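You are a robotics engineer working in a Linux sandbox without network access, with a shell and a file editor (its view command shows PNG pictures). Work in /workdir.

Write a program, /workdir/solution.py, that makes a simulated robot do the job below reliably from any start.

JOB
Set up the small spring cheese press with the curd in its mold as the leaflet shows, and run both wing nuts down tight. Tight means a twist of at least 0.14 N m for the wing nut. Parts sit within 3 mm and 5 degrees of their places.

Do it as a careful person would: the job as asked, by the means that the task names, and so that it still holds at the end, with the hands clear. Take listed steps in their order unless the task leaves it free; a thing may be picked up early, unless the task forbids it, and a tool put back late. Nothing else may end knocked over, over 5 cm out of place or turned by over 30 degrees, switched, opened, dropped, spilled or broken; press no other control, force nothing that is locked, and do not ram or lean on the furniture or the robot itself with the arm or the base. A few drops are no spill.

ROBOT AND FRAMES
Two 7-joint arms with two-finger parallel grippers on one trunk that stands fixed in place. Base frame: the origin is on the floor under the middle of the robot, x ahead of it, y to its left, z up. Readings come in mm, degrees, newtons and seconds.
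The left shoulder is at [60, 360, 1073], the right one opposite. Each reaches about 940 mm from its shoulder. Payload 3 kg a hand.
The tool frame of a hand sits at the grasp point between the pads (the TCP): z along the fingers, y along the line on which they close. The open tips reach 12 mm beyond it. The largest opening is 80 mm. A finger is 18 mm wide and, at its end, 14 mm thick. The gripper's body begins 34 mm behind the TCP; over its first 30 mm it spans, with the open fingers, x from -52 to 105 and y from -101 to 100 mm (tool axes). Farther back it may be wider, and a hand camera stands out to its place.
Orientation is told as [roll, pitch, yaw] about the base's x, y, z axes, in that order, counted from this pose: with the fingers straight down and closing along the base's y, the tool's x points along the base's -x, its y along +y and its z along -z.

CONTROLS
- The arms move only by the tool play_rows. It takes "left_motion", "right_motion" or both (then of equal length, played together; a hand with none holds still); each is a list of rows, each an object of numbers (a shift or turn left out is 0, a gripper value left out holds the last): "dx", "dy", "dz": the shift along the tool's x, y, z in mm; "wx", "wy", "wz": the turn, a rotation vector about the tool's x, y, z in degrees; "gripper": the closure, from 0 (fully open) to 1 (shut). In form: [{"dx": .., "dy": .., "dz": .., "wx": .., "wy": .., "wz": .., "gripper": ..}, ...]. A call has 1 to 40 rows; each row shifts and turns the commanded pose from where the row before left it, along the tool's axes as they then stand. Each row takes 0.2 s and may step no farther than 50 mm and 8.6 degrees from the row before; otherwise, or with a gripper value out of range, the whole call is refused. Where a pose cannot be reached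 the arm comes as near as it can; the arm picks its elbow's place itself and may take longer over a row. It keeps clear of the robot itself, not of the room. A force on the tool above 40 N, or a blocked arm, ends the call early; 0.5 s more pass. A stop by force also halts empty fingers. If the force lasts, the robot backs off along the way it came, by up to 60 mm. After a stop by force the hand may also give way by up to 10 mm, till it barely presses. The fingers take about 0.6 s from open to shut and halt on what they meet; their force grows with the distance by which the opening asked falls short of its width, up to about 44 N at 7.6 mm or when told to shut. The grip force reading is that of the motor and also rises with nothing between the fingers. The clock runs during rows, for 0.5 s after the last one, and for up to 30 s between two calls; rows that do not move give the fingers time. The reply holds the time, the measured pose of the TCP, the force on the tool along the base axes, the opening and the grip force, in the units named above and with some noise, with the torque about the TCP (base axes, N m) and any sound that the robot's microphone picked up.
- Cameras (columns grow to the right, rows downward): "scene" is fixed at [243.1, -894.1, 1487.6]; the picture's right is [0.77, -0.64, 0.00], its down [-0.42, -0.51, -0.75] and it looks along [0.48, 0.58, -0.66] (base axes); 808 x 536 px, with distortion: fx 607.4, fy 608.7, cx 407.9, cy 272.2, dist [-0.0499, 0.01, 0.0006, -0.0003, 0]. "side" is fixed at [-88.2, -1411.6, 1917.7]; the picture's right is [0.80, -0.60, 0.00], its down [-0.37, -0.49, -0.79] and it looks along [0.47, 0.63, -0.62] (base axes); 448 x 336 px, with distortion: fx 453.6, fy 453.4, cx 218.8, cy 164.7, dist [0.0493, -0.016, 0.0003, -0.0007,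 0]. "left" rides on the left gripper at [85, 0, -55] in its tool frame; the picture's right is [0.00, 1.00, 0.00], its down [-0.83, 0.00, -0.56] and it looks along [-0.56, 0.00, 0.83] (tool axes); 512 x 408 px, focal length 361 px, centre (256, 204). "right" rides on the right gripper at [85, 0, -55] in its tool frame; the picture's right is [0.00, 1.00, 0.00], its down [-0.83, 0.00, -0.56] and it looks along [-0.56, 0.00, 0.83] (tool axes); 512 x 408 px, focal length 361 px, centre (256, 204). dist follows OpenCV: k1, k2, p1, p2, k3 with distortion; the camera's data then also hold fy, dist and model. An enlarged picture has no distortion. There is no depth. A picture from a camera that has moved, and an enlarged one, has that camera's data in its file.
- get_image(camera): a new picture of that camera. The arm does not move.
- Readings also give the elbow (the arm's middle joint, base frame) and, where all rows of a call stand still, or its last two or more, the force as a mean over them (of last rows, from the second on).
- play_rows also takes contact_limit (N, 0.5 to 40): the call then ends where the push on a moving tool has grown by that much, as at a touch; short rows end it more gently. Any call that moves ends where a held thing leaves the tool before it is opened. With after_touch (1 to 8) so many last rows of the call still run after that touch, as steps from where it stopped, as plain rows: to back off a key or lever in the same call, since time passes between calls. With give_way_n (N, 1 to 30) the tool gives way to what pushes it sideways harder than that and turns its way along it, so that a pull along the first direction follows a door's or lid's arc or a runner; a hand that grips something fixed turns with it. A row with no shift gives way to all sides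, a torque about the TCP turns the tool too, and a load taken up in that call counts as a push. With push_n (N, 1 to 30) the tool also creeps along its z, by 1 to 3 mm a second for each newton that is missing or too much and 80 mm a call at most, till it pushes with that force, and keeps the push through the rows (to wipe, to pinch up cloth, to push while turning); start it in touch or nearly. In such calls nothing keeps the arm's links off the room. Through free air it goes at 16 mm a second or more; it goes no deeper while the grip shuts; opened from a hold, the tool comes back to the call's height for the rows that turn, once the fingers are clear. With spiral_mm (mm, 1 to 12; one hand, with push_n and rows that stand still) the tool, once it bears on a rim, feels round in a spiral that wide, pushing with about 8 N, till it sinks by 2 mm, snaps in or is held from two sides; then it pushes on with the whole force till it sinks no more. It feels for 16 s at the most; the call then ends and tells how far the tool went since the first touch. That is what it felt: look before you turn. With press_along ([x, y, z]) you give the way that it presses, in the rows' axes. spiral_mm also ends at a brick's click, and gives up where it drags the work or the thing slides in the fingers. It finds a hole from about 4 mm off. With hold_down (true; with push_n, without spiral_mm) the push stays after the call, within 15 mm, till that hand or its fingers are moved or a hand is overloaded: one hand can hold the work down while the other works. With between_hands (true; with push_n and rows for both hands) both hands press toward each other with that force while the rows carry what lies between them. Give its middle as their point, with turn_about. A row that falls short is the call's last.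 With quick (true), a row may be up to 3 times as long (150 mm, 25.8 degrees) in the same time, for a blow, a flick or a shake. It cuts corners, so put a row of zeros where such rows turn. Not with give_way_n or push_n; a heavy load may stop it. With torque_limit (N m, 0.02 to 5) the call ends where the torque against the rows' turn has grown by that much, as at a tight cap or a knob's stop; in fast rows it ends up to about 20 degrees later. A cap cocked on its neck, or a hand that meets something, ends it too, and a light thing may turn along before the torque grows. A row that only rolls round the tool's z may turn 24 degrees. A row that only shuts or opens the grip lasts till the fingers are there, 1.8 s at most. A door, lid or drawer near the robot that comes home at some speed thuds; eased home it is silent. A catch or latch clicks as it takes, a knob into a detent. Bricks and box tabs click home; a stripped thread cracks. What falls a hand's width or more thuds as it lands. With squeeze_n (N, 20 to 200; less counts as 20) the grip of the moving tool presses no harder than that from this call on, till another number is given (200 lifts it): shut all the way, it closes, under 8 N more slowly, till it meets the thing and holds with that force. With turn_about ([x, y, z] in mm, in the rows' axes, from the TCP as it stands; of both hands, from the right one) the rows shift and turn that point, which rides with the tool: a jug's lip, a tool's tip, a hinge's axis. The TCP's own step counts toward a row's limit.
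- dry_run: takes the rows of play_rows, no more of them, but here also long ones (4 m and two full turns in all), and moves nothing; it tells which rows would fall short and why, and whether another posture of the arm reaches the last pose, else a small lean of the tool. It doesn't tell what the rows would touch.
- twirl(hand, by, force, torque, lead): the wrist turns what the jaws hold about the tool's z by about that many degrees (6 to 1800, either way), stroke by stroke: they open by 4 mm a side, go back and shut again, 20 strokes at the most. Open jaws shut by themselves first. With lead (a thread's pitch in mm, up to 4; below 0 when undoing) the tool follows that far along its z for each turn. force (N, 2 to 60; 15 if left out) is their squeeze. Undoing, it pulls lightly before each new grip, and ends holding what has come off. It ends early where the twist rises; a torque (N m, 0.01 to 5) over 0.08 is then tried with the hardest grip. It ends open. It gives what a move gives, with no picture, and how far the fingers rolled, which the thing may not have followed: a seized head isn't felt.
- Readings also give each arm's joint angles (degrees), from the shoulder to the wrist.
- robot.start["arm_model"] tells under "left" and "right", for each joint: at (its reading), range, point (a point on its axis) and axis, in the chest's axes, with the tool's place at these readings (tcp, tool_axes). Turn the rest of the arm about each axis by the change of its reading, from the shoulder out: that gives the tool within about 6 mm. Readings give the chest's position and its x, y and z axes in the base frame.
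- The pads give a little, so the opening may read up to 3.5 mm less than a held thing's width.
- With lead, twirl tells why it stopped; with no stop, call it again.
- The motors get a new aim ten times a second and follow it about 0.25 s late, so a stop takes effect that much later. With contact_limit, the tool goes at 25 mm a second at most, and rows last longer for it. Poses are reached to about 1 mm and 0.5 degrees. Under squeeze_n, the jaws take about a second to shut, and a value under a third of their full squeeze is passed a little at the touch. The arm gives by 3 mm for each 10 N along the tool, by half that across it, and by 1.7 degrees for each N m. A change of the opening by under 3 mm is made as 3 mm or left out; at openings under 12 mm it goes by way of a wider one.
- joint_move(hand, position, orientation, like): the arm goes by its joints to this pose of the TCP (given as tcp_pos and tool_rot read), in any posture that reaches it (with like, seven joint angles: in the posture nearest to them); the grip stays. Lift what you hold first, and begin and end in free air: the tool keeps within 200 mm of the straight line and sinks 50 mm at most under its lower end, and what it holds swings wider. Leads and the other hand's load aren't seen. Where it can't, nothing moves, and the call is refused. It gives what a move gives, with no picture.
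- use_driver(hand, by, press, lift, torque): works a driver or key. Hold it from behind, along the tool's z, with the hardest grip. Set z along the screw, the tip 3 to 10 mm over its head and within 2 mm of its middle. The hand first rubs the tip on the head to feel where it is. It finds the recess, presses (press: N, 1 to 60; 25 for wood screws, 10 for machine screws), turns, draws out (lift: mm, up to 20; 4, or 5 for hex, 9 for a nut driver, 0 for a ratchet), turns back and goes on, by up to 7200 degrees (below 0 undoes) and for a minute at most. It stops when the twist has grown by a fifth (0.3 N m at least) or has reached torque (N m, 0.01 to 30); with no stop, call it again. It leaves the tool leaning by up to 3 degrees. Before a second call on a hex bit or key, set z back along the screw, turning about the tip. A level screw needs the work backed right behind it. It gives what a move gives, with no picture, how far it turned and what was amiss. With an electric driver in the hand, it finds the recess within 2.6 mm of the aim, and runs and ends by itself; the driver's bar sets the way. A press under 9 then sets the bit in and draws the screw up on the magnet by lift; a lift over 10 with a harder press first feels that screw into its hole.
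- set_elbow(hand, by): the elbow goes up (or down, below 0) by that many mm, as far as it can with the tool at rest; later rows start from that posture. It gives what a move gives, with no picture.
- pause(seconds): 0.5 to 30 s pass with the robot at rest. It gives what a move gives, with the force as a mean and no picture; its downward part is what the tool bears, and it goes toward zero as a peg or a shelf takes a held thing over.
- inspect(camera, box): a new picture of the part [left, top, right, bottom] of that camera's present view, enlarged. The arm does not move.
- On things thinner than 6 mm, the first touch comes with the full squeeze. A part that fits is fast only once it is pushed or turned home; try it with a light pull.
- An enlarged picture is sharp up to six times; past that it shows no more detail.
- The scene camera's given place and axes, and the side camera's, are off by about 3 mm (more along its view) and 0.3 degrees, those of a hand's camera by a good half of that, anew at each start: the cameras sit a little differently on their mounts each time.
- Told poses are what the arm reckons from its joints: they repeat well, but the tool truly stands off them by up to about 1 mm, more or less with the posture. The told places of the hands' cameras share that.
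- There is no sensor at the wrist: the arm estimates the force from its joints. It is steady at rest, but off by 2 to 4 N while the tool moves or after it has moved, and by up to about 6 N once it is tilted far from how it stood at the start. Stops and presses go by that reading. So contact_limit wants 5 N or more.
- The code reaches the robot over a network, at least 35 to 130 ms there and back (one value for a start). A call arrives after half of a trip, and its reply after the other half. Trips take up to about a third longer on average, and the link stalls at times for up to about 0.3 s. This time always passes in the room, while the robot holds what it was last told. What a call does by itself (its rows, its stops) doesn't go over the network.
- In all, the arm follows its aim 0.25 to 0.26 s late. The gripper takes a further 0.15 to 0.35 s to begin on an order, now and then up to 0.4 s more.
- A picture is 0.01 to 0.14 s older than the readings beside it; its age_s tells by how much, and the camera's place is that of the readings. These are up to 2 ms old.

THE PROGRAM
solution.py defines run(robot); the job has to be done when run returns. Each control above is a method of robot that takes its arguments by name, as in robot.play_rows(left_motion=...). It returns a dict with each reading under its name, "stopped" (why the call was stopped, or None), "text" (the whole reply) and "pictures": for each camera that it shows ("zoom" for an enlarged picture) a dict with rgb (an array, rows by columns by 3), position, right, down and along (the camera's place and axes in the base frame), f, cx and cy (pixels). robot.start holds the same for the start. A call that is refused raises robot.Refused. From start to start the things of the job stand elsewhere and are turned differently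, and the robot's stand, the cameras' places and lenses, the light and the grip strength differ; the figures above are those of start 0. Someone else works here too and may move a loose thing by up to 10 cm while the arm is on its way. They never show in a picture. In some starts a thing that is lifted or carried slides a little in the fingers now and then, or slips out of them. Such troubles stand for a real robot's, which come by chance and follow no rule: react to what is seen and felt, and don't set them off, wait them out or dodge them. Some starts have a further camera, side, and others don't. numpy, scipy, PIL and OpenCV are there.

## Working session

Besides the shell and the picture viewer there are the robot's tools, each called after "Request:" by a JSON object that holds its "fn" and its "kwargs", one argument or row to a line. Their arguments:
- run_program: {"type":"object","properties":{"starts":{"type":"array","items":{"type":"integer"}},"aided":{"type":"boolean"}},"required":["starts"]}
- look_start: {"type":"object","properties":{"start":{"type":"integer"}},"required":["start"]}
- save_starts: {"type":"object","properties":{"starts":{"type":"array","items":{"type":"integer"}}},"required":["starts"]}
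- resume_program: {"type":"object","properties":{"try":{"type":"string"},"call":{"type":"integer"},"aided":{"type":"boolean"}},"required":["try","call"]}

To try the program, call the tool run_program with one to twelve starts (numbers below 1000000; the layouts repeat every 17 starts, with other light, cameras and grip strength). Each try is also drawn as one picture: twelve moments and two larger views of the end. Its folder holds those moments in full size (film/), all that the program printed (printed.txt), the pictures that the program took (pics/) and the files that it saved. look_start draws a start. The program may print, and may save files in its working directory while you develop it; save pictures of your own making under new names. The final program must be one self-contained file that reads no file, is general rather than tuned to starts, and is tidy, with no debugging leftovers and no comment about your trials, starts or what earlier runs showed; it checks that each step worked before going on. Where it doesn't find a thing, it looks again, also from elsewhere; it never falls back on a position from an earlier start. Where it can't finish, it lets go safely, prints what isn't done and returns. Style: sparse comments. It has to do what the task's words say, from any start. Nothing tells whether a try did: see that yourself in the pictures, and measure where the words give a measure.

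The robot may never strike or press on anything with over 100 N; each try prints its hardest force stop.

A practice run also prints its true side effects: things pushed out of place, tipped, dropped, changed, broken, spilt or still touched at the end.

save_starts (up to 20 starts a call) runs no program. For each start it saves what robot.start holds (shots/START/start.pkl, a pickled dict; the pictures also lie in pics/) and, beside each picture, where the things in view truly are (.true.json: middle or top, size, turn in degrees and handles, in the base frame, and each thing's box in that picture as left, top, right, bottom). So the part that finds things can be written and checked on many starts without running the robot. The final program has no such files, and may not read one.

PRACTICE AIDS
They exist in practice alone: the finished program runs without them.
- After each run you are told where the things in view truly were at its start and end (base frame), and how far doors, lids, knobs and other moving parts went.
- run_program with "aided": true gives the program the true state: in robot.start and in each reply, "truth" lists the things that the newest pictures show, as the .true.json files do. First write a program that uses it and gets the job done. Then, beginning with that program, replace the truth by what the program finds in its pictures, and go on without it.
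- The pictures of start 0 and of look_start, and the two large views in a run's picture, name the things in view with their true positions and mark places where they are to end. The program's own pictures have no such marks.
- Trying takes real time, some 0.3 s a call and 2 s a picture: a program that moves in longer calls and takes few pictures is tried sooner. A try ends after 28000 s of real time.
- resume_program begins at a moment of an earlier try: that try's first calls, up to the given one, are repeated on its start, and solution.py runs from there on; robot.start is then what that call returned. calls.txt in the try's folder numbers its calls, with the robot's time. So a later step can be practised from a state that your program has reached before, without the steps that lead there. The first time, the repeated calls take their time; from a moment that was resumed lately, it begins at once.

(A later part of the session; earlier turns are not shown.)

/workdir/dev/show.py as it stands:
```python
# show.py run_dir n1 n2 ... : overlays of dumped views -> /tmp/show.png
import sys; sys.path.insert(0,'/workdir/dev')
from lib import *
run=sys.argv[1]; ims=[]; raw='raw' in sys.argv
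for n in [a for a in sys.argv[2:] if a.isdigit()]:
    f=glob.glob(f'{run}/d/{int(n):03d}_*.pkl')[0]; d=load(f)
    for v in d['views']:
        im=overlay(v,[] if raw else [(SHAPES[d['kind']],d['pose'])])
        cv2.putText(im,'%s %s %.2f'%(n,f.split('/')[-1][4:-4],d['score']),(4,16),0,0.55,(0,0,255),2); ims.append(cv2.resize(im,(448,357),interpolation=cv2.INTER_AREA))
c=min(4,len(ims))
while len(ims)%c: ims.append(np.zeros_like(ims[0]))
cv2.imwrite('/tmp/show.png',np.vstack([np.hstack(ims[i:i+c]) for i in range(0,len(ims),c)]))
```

```bash
cd /workdir && cat src/c_fit.py; sed -n 1,200p dev/tail.py | cut -c1-200 | head -170
```

```text
# ---------------------------------------------------------------- edge fitting

# How much larger or smaller than its shape a thing may look.
SWELL = 0.02


class Sight:
    """What a camera can see; covers are the shapes in its way, each with a pose and a margin."""

    def __init__(self, camera, f, centre, size, covers):
        self.camera, self.f, self.centre, self.size = camera, f, np.array(centre, float), np.array(size)
        self.eye = camera[:3, 3]
        self.covers = list(covers)

    def shift(self, by):
        self.camera = shifted(self.camera, by)
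        self.eye = self.camera[:3, 3]

    def depth(self, points):
        return (points - self.eye) @ self.camera[:3, 2]

    def project(self, points):
        q = (points - self.eye) @ self.camera[:3, :3]
        return self.centre + self.f * q[..., :2] / np.maximum(q[..., 2:], 1.0)

    def inside(self, pixels, border=2):
        return ((pixels >= border) & (pixels <= self.size - 1 - border)).all(-1)

    def on_level(self, pixels, z):
        q = (np.asarray(pixels, float) - self.centre) / self.f
        rays = np.concatenate([q, np.ones_like(q[..., :1])], -1) @ self.camera[:3, :3].T
        return self.eye + rays * (z - self.eye[2]) / rays[..., 2:]

    def covered(self, points, extra=0.0):
        hidden = np.zeros(len(points), bool)
        for shape, T, margin in self.covers:
            back = inverse(T)
            hidden |= shape.hides(apply(back, points), apply(back, self.eye), margin + extra)
        return hidden

    def sees(self, point):
        return bool(self.inside(self.project(point), 12)) and not self.covered(point[None], 4.0)[0]

    def outline(self, shape, T):
        """Edge points of a shape in the room and in the picture, with their normals there."""
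        points, tangents = shape.edges(apply(inverse(T), self.eye))
        points, tangents = apply(T, points), tangents @ T[:3, :3].T
        pixels = self.project(points)
        keep = np.flatnonzero(self.inside(pixels) & ~self.covered(points))
        cells = np.round(pixels[keep] * self.depth(apply(T, shape.middle)) / self.f) @ (1, 1e4)
        keep = keep[np.unique(cells, return_index=True)[1]]
        points, pixels = points[keep], pixels[keep]
        along = unit(self.project(points + 0.1 * tangents[keep]) - pixels)
        return points, pixels, np.c_[-along[:, 1], along[:, 0]]


class View(Sight):
    def __init__(self, rgb, camera, f, centre, covers=()):
        super().__init__(camera, f, centre, rgb.shape[1::-1], covers)
        self.rgb, self.slopes = rgb, {}
        mix = np.float32([[0.35, 0.5, 0.15], [1.6, -1.6, 0], [0.4, 0.4, -0.8]])
        self.tones = np.log(rgb.astype(np.float32) + 14.0) @ mix.T
        self.tones -= np.median(self.tones[::4, ::4].reshape(-1, 3), axis=0)

    def slope(self, blur):
        """Colour gradients at a blur in pixels, in units of a just clear edge."""
        level = int(round(2 * np.log2(max(blur, 1.0))))
        if level not in self.slopes:
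            blur = 2 ** (level / 2)
            smooth = cv2.GaussianBlur(self.tones, (0, 0), blur)
            gx, gy = (cv2.Sobel(smooth, cv2.CV_32F, dx, 1 - dx, scale=blur / 3.2) for dx in (1, 0))
            usual = np.median(np.sqrt((gx[::4, ::4] ** 2 + gy[::4, ::4] ** 2).sum(-1)))
            clear = np.float32(0.03 + 1.5 * usual)
            self.slopes[level] = gx / clear, gy / clear
        return self.slopes[level]


def sample(image, pixels):
    pixels = pixels.astype(np.float32)
    return cv2.remap(image, pixels[..., 0], pixels[..., 1], cv2.INTER_LINEAR, borderMode=cv2.BORDER_REPLICATE)


def nearby_edges(view, pixels, normals, scale, reach):
    """Offsets in mm and strengths of the picture's edges across each model point."""
    steps = np.linspace(-reach, reach, 31)
    line = pixels[:, None] + normals[:, None] * (steps * scale[:, None])[..., None]
    gx, gy = (sample(g, line) for g in view.slope(max(0.12, reach / 9) * np.median(scale)))
    nx, ny = normals[:, 0, None, None], normals[:, 1, None, None]
    across = np.linalg.norm(gx * nx + gy * ny, axis=-1)
    along = np.linalg.norm(gy * nx - gx * ny, axis=-1)
    left, mid, right = across[:, :-2], across[:, 1:-1], across[:, 2:]
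    peak = (mid >= left) & (mid > right)
    offsets = steps[1:-1] + np.where(peak, (right - left) / (2 * (2 * mid - left - right) + 1e-9), 0) * reach / 15
    power = mid ** 2
    return offsets, peak * power / (power + 1.0 + 6.0 * along[:, 1:-1] ** 2)


class Fit:
    """Draws a shape's edges onto those of the pictures; score runs from 0 to 1.

    loose says how far the pose may shift along and turn about the axes, slack how far off each camera may stand.
    """

    def __init__(self, shape, start, views, loose, slack=0.4, axes=np.eye(3)):
        self.shape, self.pose, self.views, self.axes = shape, start, views, axes
        self.spread = np.r_[loose[:3], np.radians(loose[3:]), SWELL, np.full(2 * len(views), slack if len(views) > 1 else 1e-3)]
        self.moved = np.zeros(len(self.spread))
        self.score = self.gain = 0.0

    def refine(self, *scales):
        for sigma in scales:
            self.step(sigma)
        return self

    def step(self, sigma):
        middle = apply(self.pose, self.shape.middle)
        terms = []
        for i, view in enumerate(self.views):
            points, pixels, normals = view.outline(self.shape, self.pose)
            if len(points) < 8:
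                continue
            scale = view.f / view.depth(points)
            way = np.c_[normals, -((pixels - view.centre) * normals).sum(1) / view.f] @ view.camera[:3, :3].T
            own, spokes = slice(7 + 2 * i, 9 + 2 * i), (pixels - view.project(middle)) / scale[:, None]
            J = np.zeros((len(points), len(self.moved)))
            J[:, :3], J[:, 3:6], J[:, own] = way @ self.axes, np.cross(points - middle, way) @ self.axes, normals
            J[:, 6] = dot(spokes, normals)
            expected = pixels + (self.moved[own] + self.moved[6] * spokes) * scale[:, None]
            terms.append((J, *nearby_edges(view, expected, normals, scale, 3.5 * sigma)))
        if not terms:
            self.score = self.gain = 0.0
            return
        J, offsets, strengths = (np.vstack(t) for t in zip(*terms))
        every = np.arange(len(J))
        step = np.zeros(len(self.moved))

        def votes(width):
            return strengths * np.exp(-0.5 * ((offsets - (J @ step)[:, None]) / width) ** 2)

        for width in np.array([1.3, 1.1, 1.0, 0.9, 0.8, 0.7]) * sigma:
            vote = votes(width)
            best = vote.argmax(1)
            weight = vote[every, best] / (1.5 * sigma) ** 2
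            step = np.linalg.solve((J.T * weight) @ J + np.diag(self.spread ** -2),
                                   J.T @ (weight * offsets[every, best]) - self.moved / self.spread ** 2)
        self.moved += step
        turned = Rotation.from_rotvec(self.axes @ step[3:6]).as_matrix()
        self.pose = shifted(rotated(self.pose, turned, middle), self.axes @ step[:3])
        self.score = float(votes(sigma).max(1).mean())
        self.gain = (self.score - 0.2) * len(J) ** 0.5 - 0.1 * ((self.moved / self.spread) ** 2).sum()


def best_fit(fits, scales, merit=lambda fit: fit.gain):
    """Refines many fits, keeping the better ones from scale to scale."""
    for sigma in scales:
        fits = sorted((fit.refine(sigma) for fit in fits), key=merit, reverse=True)[:max(4, len(fits) // 3)]
    return fits[0]


# ---- development harness
import time,pickle,os,traceback
np.set_printoptions(precision=2,suppress=True,linewidth=200)
LOG=open('log.txt','w'); T0=time.time(); NOW=[0]; LAST=[None]; COUNT=[0]
def log(*a): print('%5.0f'%NOW[0],*a,file=LOG,flush=True)
def ps(T): return '%s y%.0f l%.1f'%(np.round(T[:3,3],1),bearing(T[:3,0]),lean(T))
def ts(T): return '%s y%.0f s%.1f'%(np.round(T[:3,3],1),wrap(twist(T)),slant(T))
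def say(a,tag=''):
    r=a.reply; g=lambda k:r[a.side+'_'+k]
    extra=[l[:260] for l in r['text'].split('\n') if not l.startswith(('time','left','right','chest','truth'))]
    log('   ',tag,a.side[0],ts(a.tool),'err',np.round(a.tool[:3,3]-a.aim[:3,3],1),'F',g('wrist_force'),'M',g('moment')[2],'w',g('grip_width'),g('gripper_force'),'q',[int(v) for v in g('joint angles')]
def packv(v):
    cov=[(next((k for k,s in SHAPES.items() if s is sh),None) or float(2*np.abs(sh.corners[:,1]).min()),T,m) for sh,T,m in v.covers]
    return dict(png=cv2.imencode('.png',v.rgb)[1],camera=v.camera,f=v.f,centre=v.centre,covers=cov)
def dump(tag,**k):
    COUNT[0]+=1; os.makedirs('d',exist_ok=True)
    k['views']=[packv(v) for v in k['views']]
    pickle.dump(k,open('d/%03d_%s.pkl'%(COUNT[0],tag.replace(' ','')),'wb')); return COUNT[0]
def hook(cls,name):
    def deco(f):
        old=getattr(cls,name) if not isinstance(cls,dict) else cls[name]
        new=lambda *a,**k:f(old,*a,**k)
        if isinstance(cls,dict): cls[name]=new
        else: setattr(cls,name,new)
    return deco
@hook(Arm,'read')
def _(old,a,reply):
    old(a,reply); a.reply=reply; a.force=np.array(reply[a.side+'_wrist_force']); NOW[0]=reply['time']
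    if reply['stopped'] or 'strokes' in reply: say(a,'STOP')
    for l in reply['text'].split('\n'):
        if 'sound' in l or 'heard' in l: log('SOUND',l[:150])
@hook(Arm,'raise_elbow')
def _(old,a):
    t=NOW[0]; q=a.reply[a.side+'_joint angles']; old(a)
    if NOW[0]!=t: log('    elbow raised from',[int(v) for v in q],'to',[int(v) for v in a.reply[a.side+'_joint angles']])
@hook(Arm,'calibrate')
def _(old,a,views):
    s=old(a,views); log('calibrated',a.side,a.mount,'%.2f'%s,'offset',a.offset); return s
@hook(Arm,'reaches')
def _(old,a,goals):
    ok=old(a,goals)
    if not ok: log('    no reach',a.side,[ts(g) for g in goals])
    return ok
@hook(globals(),'identify')
def _(old,kind,starts,views,coarsest=3.0,**k):
    LAST[0]=T,s=old(kind,starts,views,coarsest,**k)
    if coarsest<3: log('  seatfit #%d'%dump('seat_'+kind,kind=kind,before=starts[0],pose=T,score=s,views=views),kind,'%.2f'%s,ps(T))
    return LAST[0]
@hook(Looker,'recognise')
def _(old,w,thing,views,*a,**k):
    before=thing.pose
    try: return old(w,thing,views,*a,**k)
    finally:
        T,s=LAST[0]; n=dump('rec_'+thing.kind,kind=thing.kind,before=before,pose=T,score=s,views=views,things=[(t.kind,t.pose) for t in w.scene.things],table=w.scene.table)
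        log('  recognise #%d'%n,thing.kind,'%.2f'%s,ps(T),'mid',np.round(apply(T,thing.shape.middle),1),'moved',np.round(apply(T,thing.shape.middle)-apply(before,thing.shape.middle),1))
@hook(Looker,'look_round')
def _(old,w):
    old(w); log('table %.1f'%w.scene.table,'real %.0f'%(time.time()-T0))
    for t in w.scene.things: log('  have',t.kind,np.round(t.middle),'l%.0f y%.0f'%(lean(t.pose),bearing(t.pose[:3,0])))
    return True
@hook(Looker,'search')
def _(old,w,kind,near=None):
    log('SEARCH',kind,near); return old(w,kind,near)
BF=[None]
@hook(globals(),'best_fit')
def _(old,*a,**k):
    BF[0]=old(*a,**k); return BF[0]
@hook(Handler,'feel')
def _(old,w,arm):
    before=arm.load; BF[0]=None
    try: return old(w,arm)
    finally:
      if BF[0]:
        fit=BF[0]; new=arm.load; mid=fit.shape.middle
        n=dump('feel_'+arm.held.kind,kind=arm.held.kind,before=arm.tool@before,pose=arm.tool@np.diag([1,arm.squash,1,1])@new,tool=arm.tool,score=fit.score,views=fit.views)
        log('  feel #%d'%n,arm.held.kind,'%.2f'%fit.score,'shift',apply(new,mid)-apply(before,mid),'turn',rotvec(new[:3,:3]@before[:3,:3].T).round(1),'w',arm.width,arm.squeeze)
@hook(Handler,'find_guide')
def _(old,w,arm,guide,axes):
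    BF[0]=None
    try: return old(w,arm,guide,axes)
    finally:
        if BF[0]:
            fit=BF[0]; n=dump('guide_'+guide.kind,kind=guide.kind,before=guide.pose,pose=fit.pose,score=fit.score,views=fit.views)
            log('  guide #%d'%n,guide.kind,'%.2f'%fit.score,ps(fit.pose),'moved',(fit.pose-guide.pose)[:3,3],'HELD' if arm.held else '')
@hook(Handler,'close_on')
def _(old,w,thing,grasp):
    r=old(w,thing,grasp)
    if thing.kind=='curd': log('  CURD',r,grasp.arm.width,grasp.arm.squeeze)
    return r
@hook(Handler,'confirm')
def _(old,w,thing,views):
    b=thing.middle; old(w,thing,views); dump('conf_'+thing.kind,kind=thing.kind,before=thing.pose,pose=thing.pose,score=0,views=views); log('  confirm moved',thing.middle-b)
@hook(Planner,'onward_from')
def _(old,p,grasps):
    t=time.time(); g,r=old(p,grasps)
    log('  plan',p.thing.kind,'n%d'%len(grasps),'none' if not g else '%s grasp %.1f %s open %.0f -> %s %.1f %s fall %.1f lean %.0f'%(g.arm.side,g.cost,ts(g.tool),g.opening,'final' if r.final else 'sta
    return g,r
@hook(Arm,'grip')
def _(old,a,width,**k):
    r=old(a,width,**k)
    if width<79: say(a,'grip %.1f'%width)
    return r
@hook(Arm,'lower')
def _(old,a,level,*b,**k):
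    r=old(a,level,*b,**k); log('    lowered',r,'%.1f over the level'%(a.tool[2,3]-level),'F',a.force); return r
@hook(Handler,'recover')
def _(old,w,trouble,search):
    log('TROUBLE',trouble); return old(w,trouble,search)
@hook(Assembler,'check_seat')
def _(old,w,thing,rod,arm=None):
    try: return old(w,thing,rod,arm)
    finally: log('  seated',thing.placed,thing.kind,(thing.pose-w.seat(thing.kind,rod))[:3,3],'lean %.1f'%lean(thing.pose))
def checkpoint(w,name):
    w.arms[0].read(w.arms[0].robot.pause(seconds=0.5))
    sc=dict(w.scene.__dict__,things=[{k:v for k,v in t.__dict__.items() if k!='shape'} for t in w.scene.things])
    arms=[{k:v for k,v in a.__dict__.items() if k not in('robot','held')}|{'held':w.scene.things.index(a.held) if a.held else None} for a in w.arms]
    pickle.dump((sc,arms),open('cp_%s.pkl'%name,'wb')); log('CHECKPOINT',name,'time',NOW[0],'real %.0f'%(time.time()-T0))
def restore(robot,path):
    sc,arms=pickle.load(open(path,'rb'))
    w=Assembler.__new__(Assembler); w.scene=Scene.__new__(Scene); w.scene.__dict__=sc
    things=[]
    for d in sc['things']:
        t=Thing(d['kind'],d['pose']); t.__dict__.update(d); things.append(t)
    w.scene.things=things; w.arms=[]
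    for d in arms:
        a=Arm.__new__(Arm); a.__dict__=d; a.robot=robot; a.held=None if d['held'] is None else things[d['held']]; w.arms.append(a)
    return w
@hook(Planner,'shove')
def _(old,p):
    t=time.time(); r=old(p); log('  SHOVE',p.thing.kind,r and (r[0].side,ts(r[1]),ts(r[2])),'%.1fs'%(time.time()-t)); return r
@hook(globals(),'best_haul')
def _(old,scene,arms,doubt):
    t=time.time(); p=old(scene,arms,doubt); log('  haul from cost %.1f'%site_costs(scene,arms,scene.base.pose[None])[0],p is not None and (ps(p[0]),ps(p[-1]),'%.1f'%site_costs(scene,arms,p[-1:])[0]),'
START=int(os.getcwd().split('start')[-1].split('_')[0]) if 'start' in os.getcwd() else -1
STEPS=[('look',lambda w:w.look_round()),('base',lambda w:w.bring_base())]+[(k,lambda w,k=k:w.install(k)) for k in ('dish','mold','curd','follower','pusher','bar')]
STEPS+=[(k+str(r),lambda w,k=k,r=r:w.install(k,r)) for k in ('cup','spring','washer','nut') for r in (0,1)]+[('tight%d'%r,lambda w,r=r:w.tighten(r)) for r in (0,1)]
def flow(w,after=None,upto=None):
    names=[n for n,_ in STEPS]
    try:
        for n,f in STEPS[names.index(after)+1 if after else 0:names.index(upto)+1 if upto else None]:
            log('==',n); f(w); checkpoint(w,n)
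    except Exception: log(traceback.format_exc()); print(traceback.format_exc()[-300:])
    w.withdraw(); print('real %.0f sim %.0f'%(time.time()-T0,NOW[0]))
@hook(Assembler,'follow_press')
def _(old,w):
    g=old(w); log('  PRESS turned %.1f'%g); return g
Handler.deadline=3000
@hook(Arm,'play')
def _(old,a,rows,**k):
    T=a.tool; r=old(a,rows,**k)
    if 'push_n' in k or 'torque_limit' in k or list(rows[0])==['wz']: log('    TURN %.0f sank %.1f'%((twist(T)-twist(a.tool)+90)%360-90,T[2,3]-a.tool[2,3]),'M',a.reply[a.side+'_moment'][2],'F',a.force
    return r
@hook(Arm,'follow')
def _(old,a,poses,**k):
    r=old(a,poses,**k)
    if r and not k and (length(a.tool[:3,3]-a.aim[:3,3])>4 or apart(a.tool,a.aim)>3): say(a,'SHORT %.1f deg'%apart(a.tool,a.aim))
    return r
```

```bash
cd /workdir && cat src/g_look.py
```

```text
# ---------------------------------------------------------------- moving and looking

PARKING = {'left': (450, 450, 1080), 'right': (450, -450, 1080)}
SURVEY = {'left': (-30, 110, 250), 'right': (-170, -320, -470, -620)}
SURVEY_ROWS, SURVEY_HEIGHT = (670, 850), 1100
SURE, SEEN, FAINT = 0.33, 0.25, 0.19
CARRYING_HEIGHT = 16


class Lost(Trouble):
    """A thing is not where it was."""

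    def __init__(self, thing):
        super().__init__(f'the {thing.kind} is not where it was')
        self.thing = thing


class Looker:
    """Moves the two hands over the table, one at a time, and keeps track of the things on it."""

    def __init__(self, robot):
        self.scene = None
        self.arms = [Arm(robot, side) for side in ('left', 'right')]

    def park(self, arm):
        if length(arm.aim[:3, 3] - PARKING[arm.side]) > 10:
            self.go(arm, pose(PARKING[arm.side], tool_axes(0)))

    def travel(self, arm, goal):
        for other in self.arms:
            if other is not arm:
                self.park(other)
        self.go(arm, goal)

    def headroom(self, arm, tools, margin):
        terrain = self.scene.terrain(without=[arm.held])
        room = terrain.headroom(arm, tools, [arm.width], margin)
        if arm.held:
            room = np.minimum(room, terrain.gap(apply_all(tools @ arm.load, arm.held.shape.skin(8)), margin + 2))
        return room

    def over(self, arm, goals):
        """A way through the goals that rises over whatever stands between them; a load is kept low all the way."""
        if not self.scene:
            return goals
        line = np.array(arm.track(goals, 12, 5))
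        heights, room = line[:, 2, 3], self.headroom(arm, line, 10)
        if arm.held and len(line) > 12 and not self.scene.missing():
            steps = np.arange(len(line))
            needed = np.r_[heights[0], (heights - room + CARRYING_HEIGHT)[1:-1], heights[-1]]
            profile = (needed - 14 * np.maximum(np.abs(steps[:, None] - steps) - 2, 0)).max(1)
            return list(raised(line, profile - heights)[np.r_[steps[:-1:4], -1]]) + goals[-1:]
        if room.min() > 12:
            return goals
        level = (heights - room).max() + 18
        return [raised(T, max(level - T[2, 3], 0)) for T in [arm.aim] + goals] + goals[-1:]

    def exposure(self, arm, goals):
        """Grows with the length of a way, the height of the load on it and its nearness to the table's edge."""
        tools = np.array(arm.track(self.over(arm, goals), 25))
        loads = (tools @ arm.load)[:, :3, 3]
        return (loads[:, 2] - self.scene.table + 30 + 6 * np.maximum(50 - self.scene.inland(loads), 0) + 30 * arm.strain(tools)).sum()

    def go(self, arm, goal):
        easy = pose(np.r_[arm.shoulder[:2] + 620 * unit((goal[:3, 3] - arm.shoulder)[:2]), goal[2, 3] + 60], tool_axes(twist(goal)))
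        routes = [[goal], [easy, goal], [pose(PARKING[arm.side], tool_axes(0)), goal]]
        if arm.held and length((goal - arm.aim)[:2, 3]) > 130:
            detours = [[shifted(goal, 130 * heading(side)), goal] for side in range(0, 360, 30)]
            routes = sorted([[goal]] + detours, key=lambda goals: self.exposure(arm, goals))[:2] + routes
        for goals in routes:
            way = self.over(arm, goals)
            if np.isfinite(arm.strain(np.array(arm.track(way, 40, 15)[3:-1] or way))).all() and arm.reaches(way):
                break
        else:
            way = self.over(arm, [goal])
            if not arm.reaches(way):
                arm.raise_elbow()
                raise Trouble('the arm finds no way there')
        arm.move(*way)
        arm.raise_elbow()

    def survey(self, near=None, shift=(0, 0)):
        """Plumb views of the whole table, or of the part near a point."""
        views = []
        for arm in self.arms:
            ys, (front, back) = SURVEY[arm.side], SURVEY_ROWS
            eyes = np.array([(front, y, SURVEY_HEIGHT) for y in ys] + [(back, y, SURVEY_HEIGHT) for y in ys[::-1]]) + np.r_[shift, 0]
            marks = []
            for eye in (e for e in eyes if near is None or length((e - near)[:2]) < 230):
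                tools = np.array([pose(eye - R @ CAMERA[:3, 3], R) for R in (tool_axes(yaw, PLUMB_TILT) for yaw in ALL_ROUND)])
                self.travel(arm, tools[(3 * arm.strain(tools) + np.abs(arm.posture(tools)[2] - arm.posture(arm.tool)[2]) / 180).argmin()])
                if not self.scene and len(marks) < 6:
                    marks += [arm.view(apply(arm.tool, [9, side * 48, 2]), 20) for side in (-1, 1)]
                views.append((arm, arm.view(), arm.mount))
            if marks:
                arm.calibrate(marks)
        for arm, view, mount in views:
            view.shift(view.camera[:3, :3] @ CAMERA[:3, :3].T @ (arm.mount - mount))
        return Mosaic([view for _, view, _ in views])

    def vantages(self, arm, thing, turns, covers):
        """The cost and the two tool poses, alike in their turn, that show a thing best from either side."""
        spots = np.array([(u * d, v * d, d) for d in np.add((100, 135, 185, 255), 1.2 * thing.shape.radius)
                          for u in (-0.36, -0.2, 0, 0.2, 0.36) for v in (-0.3, -0.1, 0.1)])
        tools = np.array([shifted(pose(thing.middle, R), -apply(CAMERA, spots) @ R.T) for R in turns])
        costs = arm.strain(tools) + spots[:, 2] / 130 + np.abs(spots[:, 1] / spots[:, 2] + 0.1)
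        ok = np.isfinite(costs)
        costs[ok] += np.where(self.headroom(arm, tools[ok], 8) < 10, np.inf, 0)
        rays = spots[:, :2] / spots[:, 2:]
        parallax = np.linalg.norm(rays[:, None] - rays, axis=-1)
        pairing = 18 * np.maximum(0.3 - parallax, 0) - 3 * parallax
        turning = apart(tools[:, 0], arm.tool) / 150
        best = np.inf, []
        for i in np.argsort((costs[:, None] + costs[..., None] + pairing).min((1, 2)) + turning)[:3]:
            for j in np.flatnonzero(np.isfinite(costs[i])):
                sight = arm.sight(tools[i, j], covers)
                whole = thing.shape.edges(apply(inverse(thing.pose), sight.eye))[0]
                costs[i, j] += 5 * (1 - len(sight.outline(thing.shape, thing.pose)[0]) / len(whole)) ** 1.5
            totals = costs[i, :, None] + costs[i] + pairing + turning[i]
            if totals.min() < best[0]:
                pair = tools[i, list(np.unravel_index(totals.argmin(), totals.shape))]
                best = totals.min(), sorted(pair, key=lambda T: length((T - arm.tool)[:3, 3]))
        return best

    def picture(self, arm, thing):
        return arm.view(thing.middle, 1.15 * thing.shape.radius + 12, self.scene.covers(thing.middle, [thing, arm.held]))

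    def examine(self, thing, arm=None, axes=None):
        """Two close pictures of a thing, by the given arm and with its tool's axes as given if that can be."""
        covers = self.scene.covers(thing.middle, [thing] + [a.held for a in self.arms])
        cost, tools = (np.inf, []) if axes is None else self.vantages(arm, thing, [axes], covers)
        if cost > 8:
            turns = [tool_axes(yaw, tilt) for yaw in ALL_ROUND[::2] for tilt in (15, PLUMB_TILT)]
            for other in [arm] if arm else self.arms:
                found = self.vantages(other, thing, turns, covers)
                extra = 2 + length((thing.middle - other.tool[:3, 3])[:2]) / 300
                if found[0] + extra < cost:
                    cost, tools, arm = found[0] + extra, found[1], other
        if not tools:
            raise Trouble(f'no hand can look at the {thing.kind}')
        views = []
        for tool in tools:
            self.travel(arm, tool)
            views.append(self.picture(arm, thing))
        return views

    def recognise(self, thing, views):
        """Finds in close pictures how a loose thing rests."""
        kind, middle = thing.kind, thing.middle
        guesses = [thing.pose]
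        if kind == 'base':
            rod = apply(thing.pose, [*RODS[0], 0])
            guesses = [rotated(self.scene.on_table(thing.pose), turn(UP, yaw), rod) for yaw in (0, -6, 6, -12, 12)]
        starts = [shifted(T, (x, y, 0)) for T in guesses for x, y in itertools.product((0, -7, 7), repeat=2)]
        floors = [-np.inf]
        if kind in LEANS:
            point = colour_middle(kind, middle, views) if kind in COLOURS else middle
            floors = np.unique(self.scene.floors(point, 0.6 * thing.shape.radius))
            starts += resting_poses(kind, point, floors)
        T, score = identify(kind, starts, views, floor=floors[0])
        if score < (FAINT if kind == 'spring' else SEEN):
            raise Lost(thing)
        if kind == 'base':
            self.scene.move_press(T @ inverse(thing.pose))
        thing.pose = T

    def take_stock(self, mosaic, kind):
        """Adds the things of a kind that show in a survey, and tells whether all are known now."""
        missing = STOCK[kind] - len(self.scene.all(kind))
        for T, score in self.scene.candidates(kind, mosaic, missing + 3):
            thing = Thing(kind, T)
            if missing and not any(t.claims(kind, thing.middle) for t in self.scene.things):
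                self.scene.things.append(thing)
                try:
                    if score < SURE or kind in ('nut', 'spring'):
                        self.recognise(thing, self.examine(thing))
                    missing -= 1
                except Trouble:
                    self.scene.things.remove(thing)
        return not missing

    def search(self, kind, near=None):
        for where in ([{'near': near}] if near is not None else []) + [{}, {'shift': (-60, 70)}, {'shift': (25, -70)}]:
            if self.take_stock(self.survey(**where), kind):
                return
        raise Stuck(f'no {kind} is to be found')

    def look_round(self):
        self.scene = None
        mosaic = self.survey()
        self.scene = Scene(mosaic)
        for kind in STOCK:
            self.take_stock(mosaic, kind)
            if kind == 'mold board' and self.scene.things:
                self.scene.table = float(np.mean([t.pose[2, 3] for t in self.scene.things]))
        if self.scene.missing():
            mosaic = self.survey(shift=(-60, 70))
            for kind in self.scene.missing():
                self.take_stock(mosaic, kind)
        if not self.scene.all('base'):
            self.search('base')
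        return True
```

```bash
cd /workdir && sed -n 18,52p runs/029_start48/log.txt | cut -c1-220; python3 dev/show.py runs/029_start48 96 97; cat src/b_parts.py
```

```text
   93   have cup [658. 169. 762.] l1 y-0
   93   have cup [ 705. -346.  763.] l3 y0
   93   have washer [685. 106. 765.] l1 y0
   93   have washer [ 685. -444.  769.] l9 y-59
   93   have nut [695.  51. 765.] l90 y89
   93   have nut [ 619. -385.  756.] l1 y84
   93   have spring [631. 261. 758.] l0 y-0
   93   have spring [ 683. -558.  760.] l0 y0
   95 CHECKPOINT look time 94.9 real 664
   95 == base
   95   haul from cost 20.1 ('[ 797.1 -134.3  742.5] y21 l0.0', '[ 683.3 -100.5  742.5] y-8 l0.0', '0.2') 0.3s
   95   plan nut n40 left grasp 3.8 [696.6  51.4 769.4] y-1 s13.5 open 46 -> stage 2.0 [692.4 206.9 766.3] y45 s8.0 fall 0.3 lean 96 3.6s
  112   recognise #5 nut 0.62 [686.1  51.9 765.3] y89 l90.6 mid [696.4  51.7 765.2] moved [1.4 0.2 0.6]
  112   plan nut n40 left grasp 2.7 [698.   51.6 770. ] y-1 s13.4 open 46 -> stage 2.0 [692.7 206.5 766.4] y30 s8.0 fall 0.2 lean 96 2.6s
  118   confirm moved [-0.17 -0.1  -0.01]
  120     grip 45.5 l [697.3  51.4 819.5] y-1 s13.6 err [-0.6  0.   0.9] F [1.3, 0.1, 1.8] M 0.2 w 46.1 0.0 q [15, 43, 11, 97, -27, 29, 44] 
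  125     lowered True 0.6 over the level F [0.6 0.6 3.2]
  127     grip 0.0 l [697.4  51.6 770.6] y-1 s13.6 err [-0.3  0.1  0.7] F [0.5, 0.3, 3.2] M 0.21 w 36.7 16.5 q [17, 49, 9, 95, -28, 25, 46] 
  128   feel #7 nut 0.71 shift [ 0.05 -0.02  0.13] turn [-0.7  0.5  0. ] w 36.7 16.9
  128   plan nut n1 left grasp 0.0 [697.1  51.5 795.2] y-1 s13.8 open 0 -> stage 2.0 [692.1 206.2 766.9] y30 s12.0 fall 0.2 lean 93 1.6s
  136   feel #8 nut 0.74 shift [ 0.01 -0.04 -0.03] turn [ 0.3 -0.4  0.1] w 36.7 16.7
  141     STOP l [691.7 205.9 770.8] y30 s11.8 err [-0.8  0.2  4.4] F [0.2, -0.2, 2.3] M 0.37 w 36.7 17.1 q [12, 41, 1, 107, -23, 23, 64] ["stopped in row 5 (left hand): the force on the tool changed by as much as was as
  141     lowered False 3.7 over the level F [ 0.2 -0.2  2.3]
  142     grip 45.7 l [691.7 205.9 770.8] y30 s11.8 err [-0.8  0.2  0.6] F [0.1, -0.1, 2.2] M 0.39 w 45.6 0.0 q [12, 41, 1, 107, -23, 23, 64] 
  150   recognise #9 nut 0.66 [681.7 200.  765.3] y121 l90.8 mid [690.6 205.2 765.2] moved [ 0.1  0.  -0.1]
  150   haul from cost 20.1 ('[ 797.1 -134.3  742.5] y21 l0.0', '[ 683.3 -100.5  742.5] y-8 l0.0', '0.2') 0.2s
  150   plan base n47 right grasp 1.3 [ 727.1 -160.8  892. ] y6 s4.0 open 22 -> final 0.1 [609.2 -90.5 892. ] y-23 s4.0 fall 0.0 lean 0 0.0s
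  163   recognise #10 base 0.57 [ 799.6 -135.1  742.5] y21 l0.0 mid [ 799.6 -135.1  821.8] moved [ 2.5 -0.8  0. ]
  163   plan base n47 right grasp 0.6 [ 729.4 -161.7  892. ] y6 s0.0 open 22 -> final 0.1 [609.  -90.5 892. ] y-23 s0.0 fall 0.0 lean 0 0.0s
  169     grip 22.0 r [ 728.3 -160.5  944.8] y6 s0.4 err [-1.1  1.2 -1.3] F [-0.3, 1.6, 0.6] M 0.03 w 22.3 0.0 q [1, 35, 18, 89, -12, 58, 17] 
  176     lowered True 0.1 over the level F [-0.8  0.9  1.5]
  178     grip 0.0 r [ 729.5 -161.5  892.3] y6 s0.3 err [-1.4  1.3 -0.7] F [-4.6, 0.2, 2.0] M 0.05 w 7.2 44.5 q [2, 39, 17, 90, -13, 52, 18] 
  185     grip 16.2 r [610.2 -93.6 892.6] y-23 s0.1 err [-1.4  0.5 -0.4] F [-0.2, -0.3, 0.1] M -0.01 w 16.3 0.2 q [11, 24, 15, 113, -9, 42, 54] 
  194   recognise #11 base 0.61 [ 682.9 -104.1  742.5] y-8 l0.0 mid [ 682.9 -104.1  821.8] moved [-0.7 -0.6  0.8]
  194   haul from cost 0.2 False 0.0s


# ---------------------------------------------------------------- the parts

def rectangle(x, y, z):
    return Block.box((-x, x), (-y, y), (z - 1, z)).lines()[4:]


def board(depth, rests):
    pegs = [Tube(0, radius, BOARD, top, (x, -75), False) for radius, top, x in ((4.5, 26, -30), (7, 20, 30), (3.6, 24, 30))]
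    return Shape([Block.box((-130, 130), (-depth, depth), (0, BOARD))] + pegs + rests,
                 lines=rectangle(129.5, depth - 0.5, BOARD) + rectangle(130, depth, 0.5), step=6)


ROD_TOP, SLAB, RECESS, BOARD = 159.5, 20.0, 16.0, 12.0
RODS = [(-75.0, 0.0), (75.0, 0.0)]
WING = [(8.2, 2), (12.9, 3.3), (19.25, 12), (18.3, 18.5), (16.8, 20.3), (14.5, 20.6), (12, 19.6), (7.1, 11)]
WINGS = [Block([(side * x, z) for x, z in WING], -2.1, 2.1, axis=1) for side in (-1, 1)]

SHAPES = {
    'mold board': board(110, []),
    'curd board': board(120, [Block.box((x - 4.5, x + 4.5), (-26, 16), (BOARD, 22)) for x in (-45, 45)]),
    'base': Shape([Block.box((-100, 100), (-62, 62), (0, RECESS)), Tube(48.8, 62, RECESS, SLAB - 1, outline=False)]
                  + [Block.box((50 * side, 100 * side), (-62, 62), (RECESS, SLAB - 1)) for side in (-1, 1)]
                  + [Tube(0, 4, SLAB + 6, ROD_TOP - 1, at) for at in RODS],
                  rings=[(49, SLAB - 1), (50, SLAB), (48.8, RECESS)] + [(3.1, ROD_TOP, at) for at in RODS],
                  lines=rectangle(100.5, 62.5, SLAB) + rectangle(100, 62, 0.5), step=4),
    'rod': Shape([Tube(0, 4, -29.5, -1)], rings=[(3.1, 0), (4, -1), (4, -29.5)], step=0.7),
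    'dish': Shape([Tube(46.3, 48.3, 0, 22), Tube(0, 47, 0, 4, outline=False), Tube(30.3, 34, 4, 9, outline=False)],
                  rings=[(48.4, 22), (46.4, 22), (48.3, 0), (34, 11), (32.4, 11), (30.3, 9)], step=4),
    'mold': Shape([Tube(25.9, 29.25, 0, 60)], rings=[(29.25, 60), (26.2, 60), (29.25, 0)], step=2.5),
    'curd': Shape([Tube(0, 24.75, 2, 40)], rings=[(23.5, 42), (24.3, 1)], step=2.5),
    'follower': Shape([Tube(0, 25.35, 1, 11), Tube(0, 8, 12, 30)],
                      rings=[(25.35, 10.8), (24.4, 12), (25.35, 1), (6, 32), (8, 12)], step=2),
    'pusher': Shape([Tube(8.85, 23.5, 0, 30)], rings=[(23.5, 30), (23.5, 0), (8.85, 28.5), (10.35, 30)], step=2),
    'bar': Shape([Block.box((-96, 96), (-16, 16), (0, 13))],
                 rings=[(r, z, at) for r, z in ((5, 13.2), (5.6, 14)) for at in RODS],
                 lines=rectangle(95, 15, 14) + rectangle(96, 16, 13) + rectangle(96, 16, 1), step=2.5),
    'cup': Shape([Tube(9.1, 12.5, 0, 10), Tube(10.15, 12.5, 10, 11, outline=False), Tube(4.7, 12, 0, 2, outline=False)],
                 rings=[(12.5, 11), (12.5, 0), (10.15, 11), (9.1, 10), (4.7, 2), (4.7, 0)], step=1.2),
    'spring': Shape([Tube(6.3, 8.3, 1, 27)], rings=[(8.3, 27), (6.3, 27), (8.3, 1), (6.3, 1)], step=1.2),
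    'washer': Shape([Tube(4.5, 12.5, 0, 2.5)], rings=[(12.5, 2.5), (12.5, 0), (4.95, 2.5)], step=1.2),
    'nut': Shape([Tube(4.2, 8.4, 0, 11)] + WINGS, rings=[(8.4, 0), (8.4, 11), (5, 11), (5, 0)],
                 lines=[line for w in WINGS for i, line in enumerate(w.lines()) if i % 8 < 7], step=1.2),
}

STOCK = {'curd board': 1, 'mold board': 1, 'base': 1, 'bar': 1, 'dish': 1, 'mold': 1, 'curd': 1, 'follower': 1, 'pusher': 1,
         'cup': 2, 'washer': 2, 'nut': 2, 'spring': 2}

# Lightness, redness and yellowness against the wood all round, with their spreads.
COLOURS = {'mold': ((0.55, -0.35, -0.36), (0.35, 0.12, 0.13)), 'curd': ((0.47, -0.27, -0.18), (0.25, 0.09, 0.1)),
           'follower': ((0.14, 0.1, 0.36), (0.3, 0.12, 0.15)), 'pusher': ((-0.8, 0.42, 0.45), (0.35, 0.2, 0.3)),
           'cup': ((-0.7, 1.45, 0.4), (0.7, 0.45, 0.4)), 'nut': ((-0.4, 0.2, 0.88), (0.65, 0.2, 0.24)),
           'spring': ((-1.4, -0.05, -0.12), (0.5, 0.35, 0.35))}

# For things found by their edges: the height of the rim, and the floors they may stand on above the table.
RIMS = {'mold board': (BOARD, [0]), 'curd board': (BOARD, [0]), 'base': (SLAB, [0]), 'bar': (14, [22, 6]),
        'dish': (22, [0, BOARD]), 'mold': (60, [0, BOARD]), 'pusher': (30, [0, BOARD]), 'washer': (2.5, [20, BOARD, 0])}
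PLATFORMS = ('mold board', 'curd board', 'base')

# The leans at which a thing may rest.
LEANS = {'cup': (0, 32, 90, 180), 'spring': (0, 90), 'nut': (0, 90, 124, 180), 'follower': (0, 20, 70, 135),
         'pusher': (0, 20, 90), 'mold': (0, 90), 'curd': (0, 90), 'dish': (0, 10), 'washer': (0, 25)}
REVERSIBLE = ('spring', 'curd')
# The leans from which a thing falls upright when it is let go.
STEADY = {'nut': 30, 'cup': 32, 'washer': 32, 'spring': 15, 'pusher': 27, 'follower': 27, 'mold': 21, 'curd': 21, 'dish': 21, 'bar': 10}


class Thing:
    def __init__(self, kind, T):
        self.kind, self.shape, self.pose = kind, SHAPES[kind], T
        self.placed, self.dents = False, []

    @property
    def middle(self):
        return apply(self.pose, self.shape.middle)

    def distance(self, points):
        return self.shape.distance(apply(inverse(self.pose), points))

    def claims(self, kind, point):
        """Whether a thing of that kind, seen at that point, could only be this one."""
        if self.kind in PLATFORMS[:2] and kind not in PLATFORMS:
            return False
        if self.placed and self.shape.radius > 45 > SHAPES[kind].radius:
            return False
        outline = cv2.convexHull(np.float32(apply(self.pose, self.shape.corners)[:, :2]))
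        return cv2.pointPolygonTest(outline, (float(point[0]), float(point[1])), True) > -2
```

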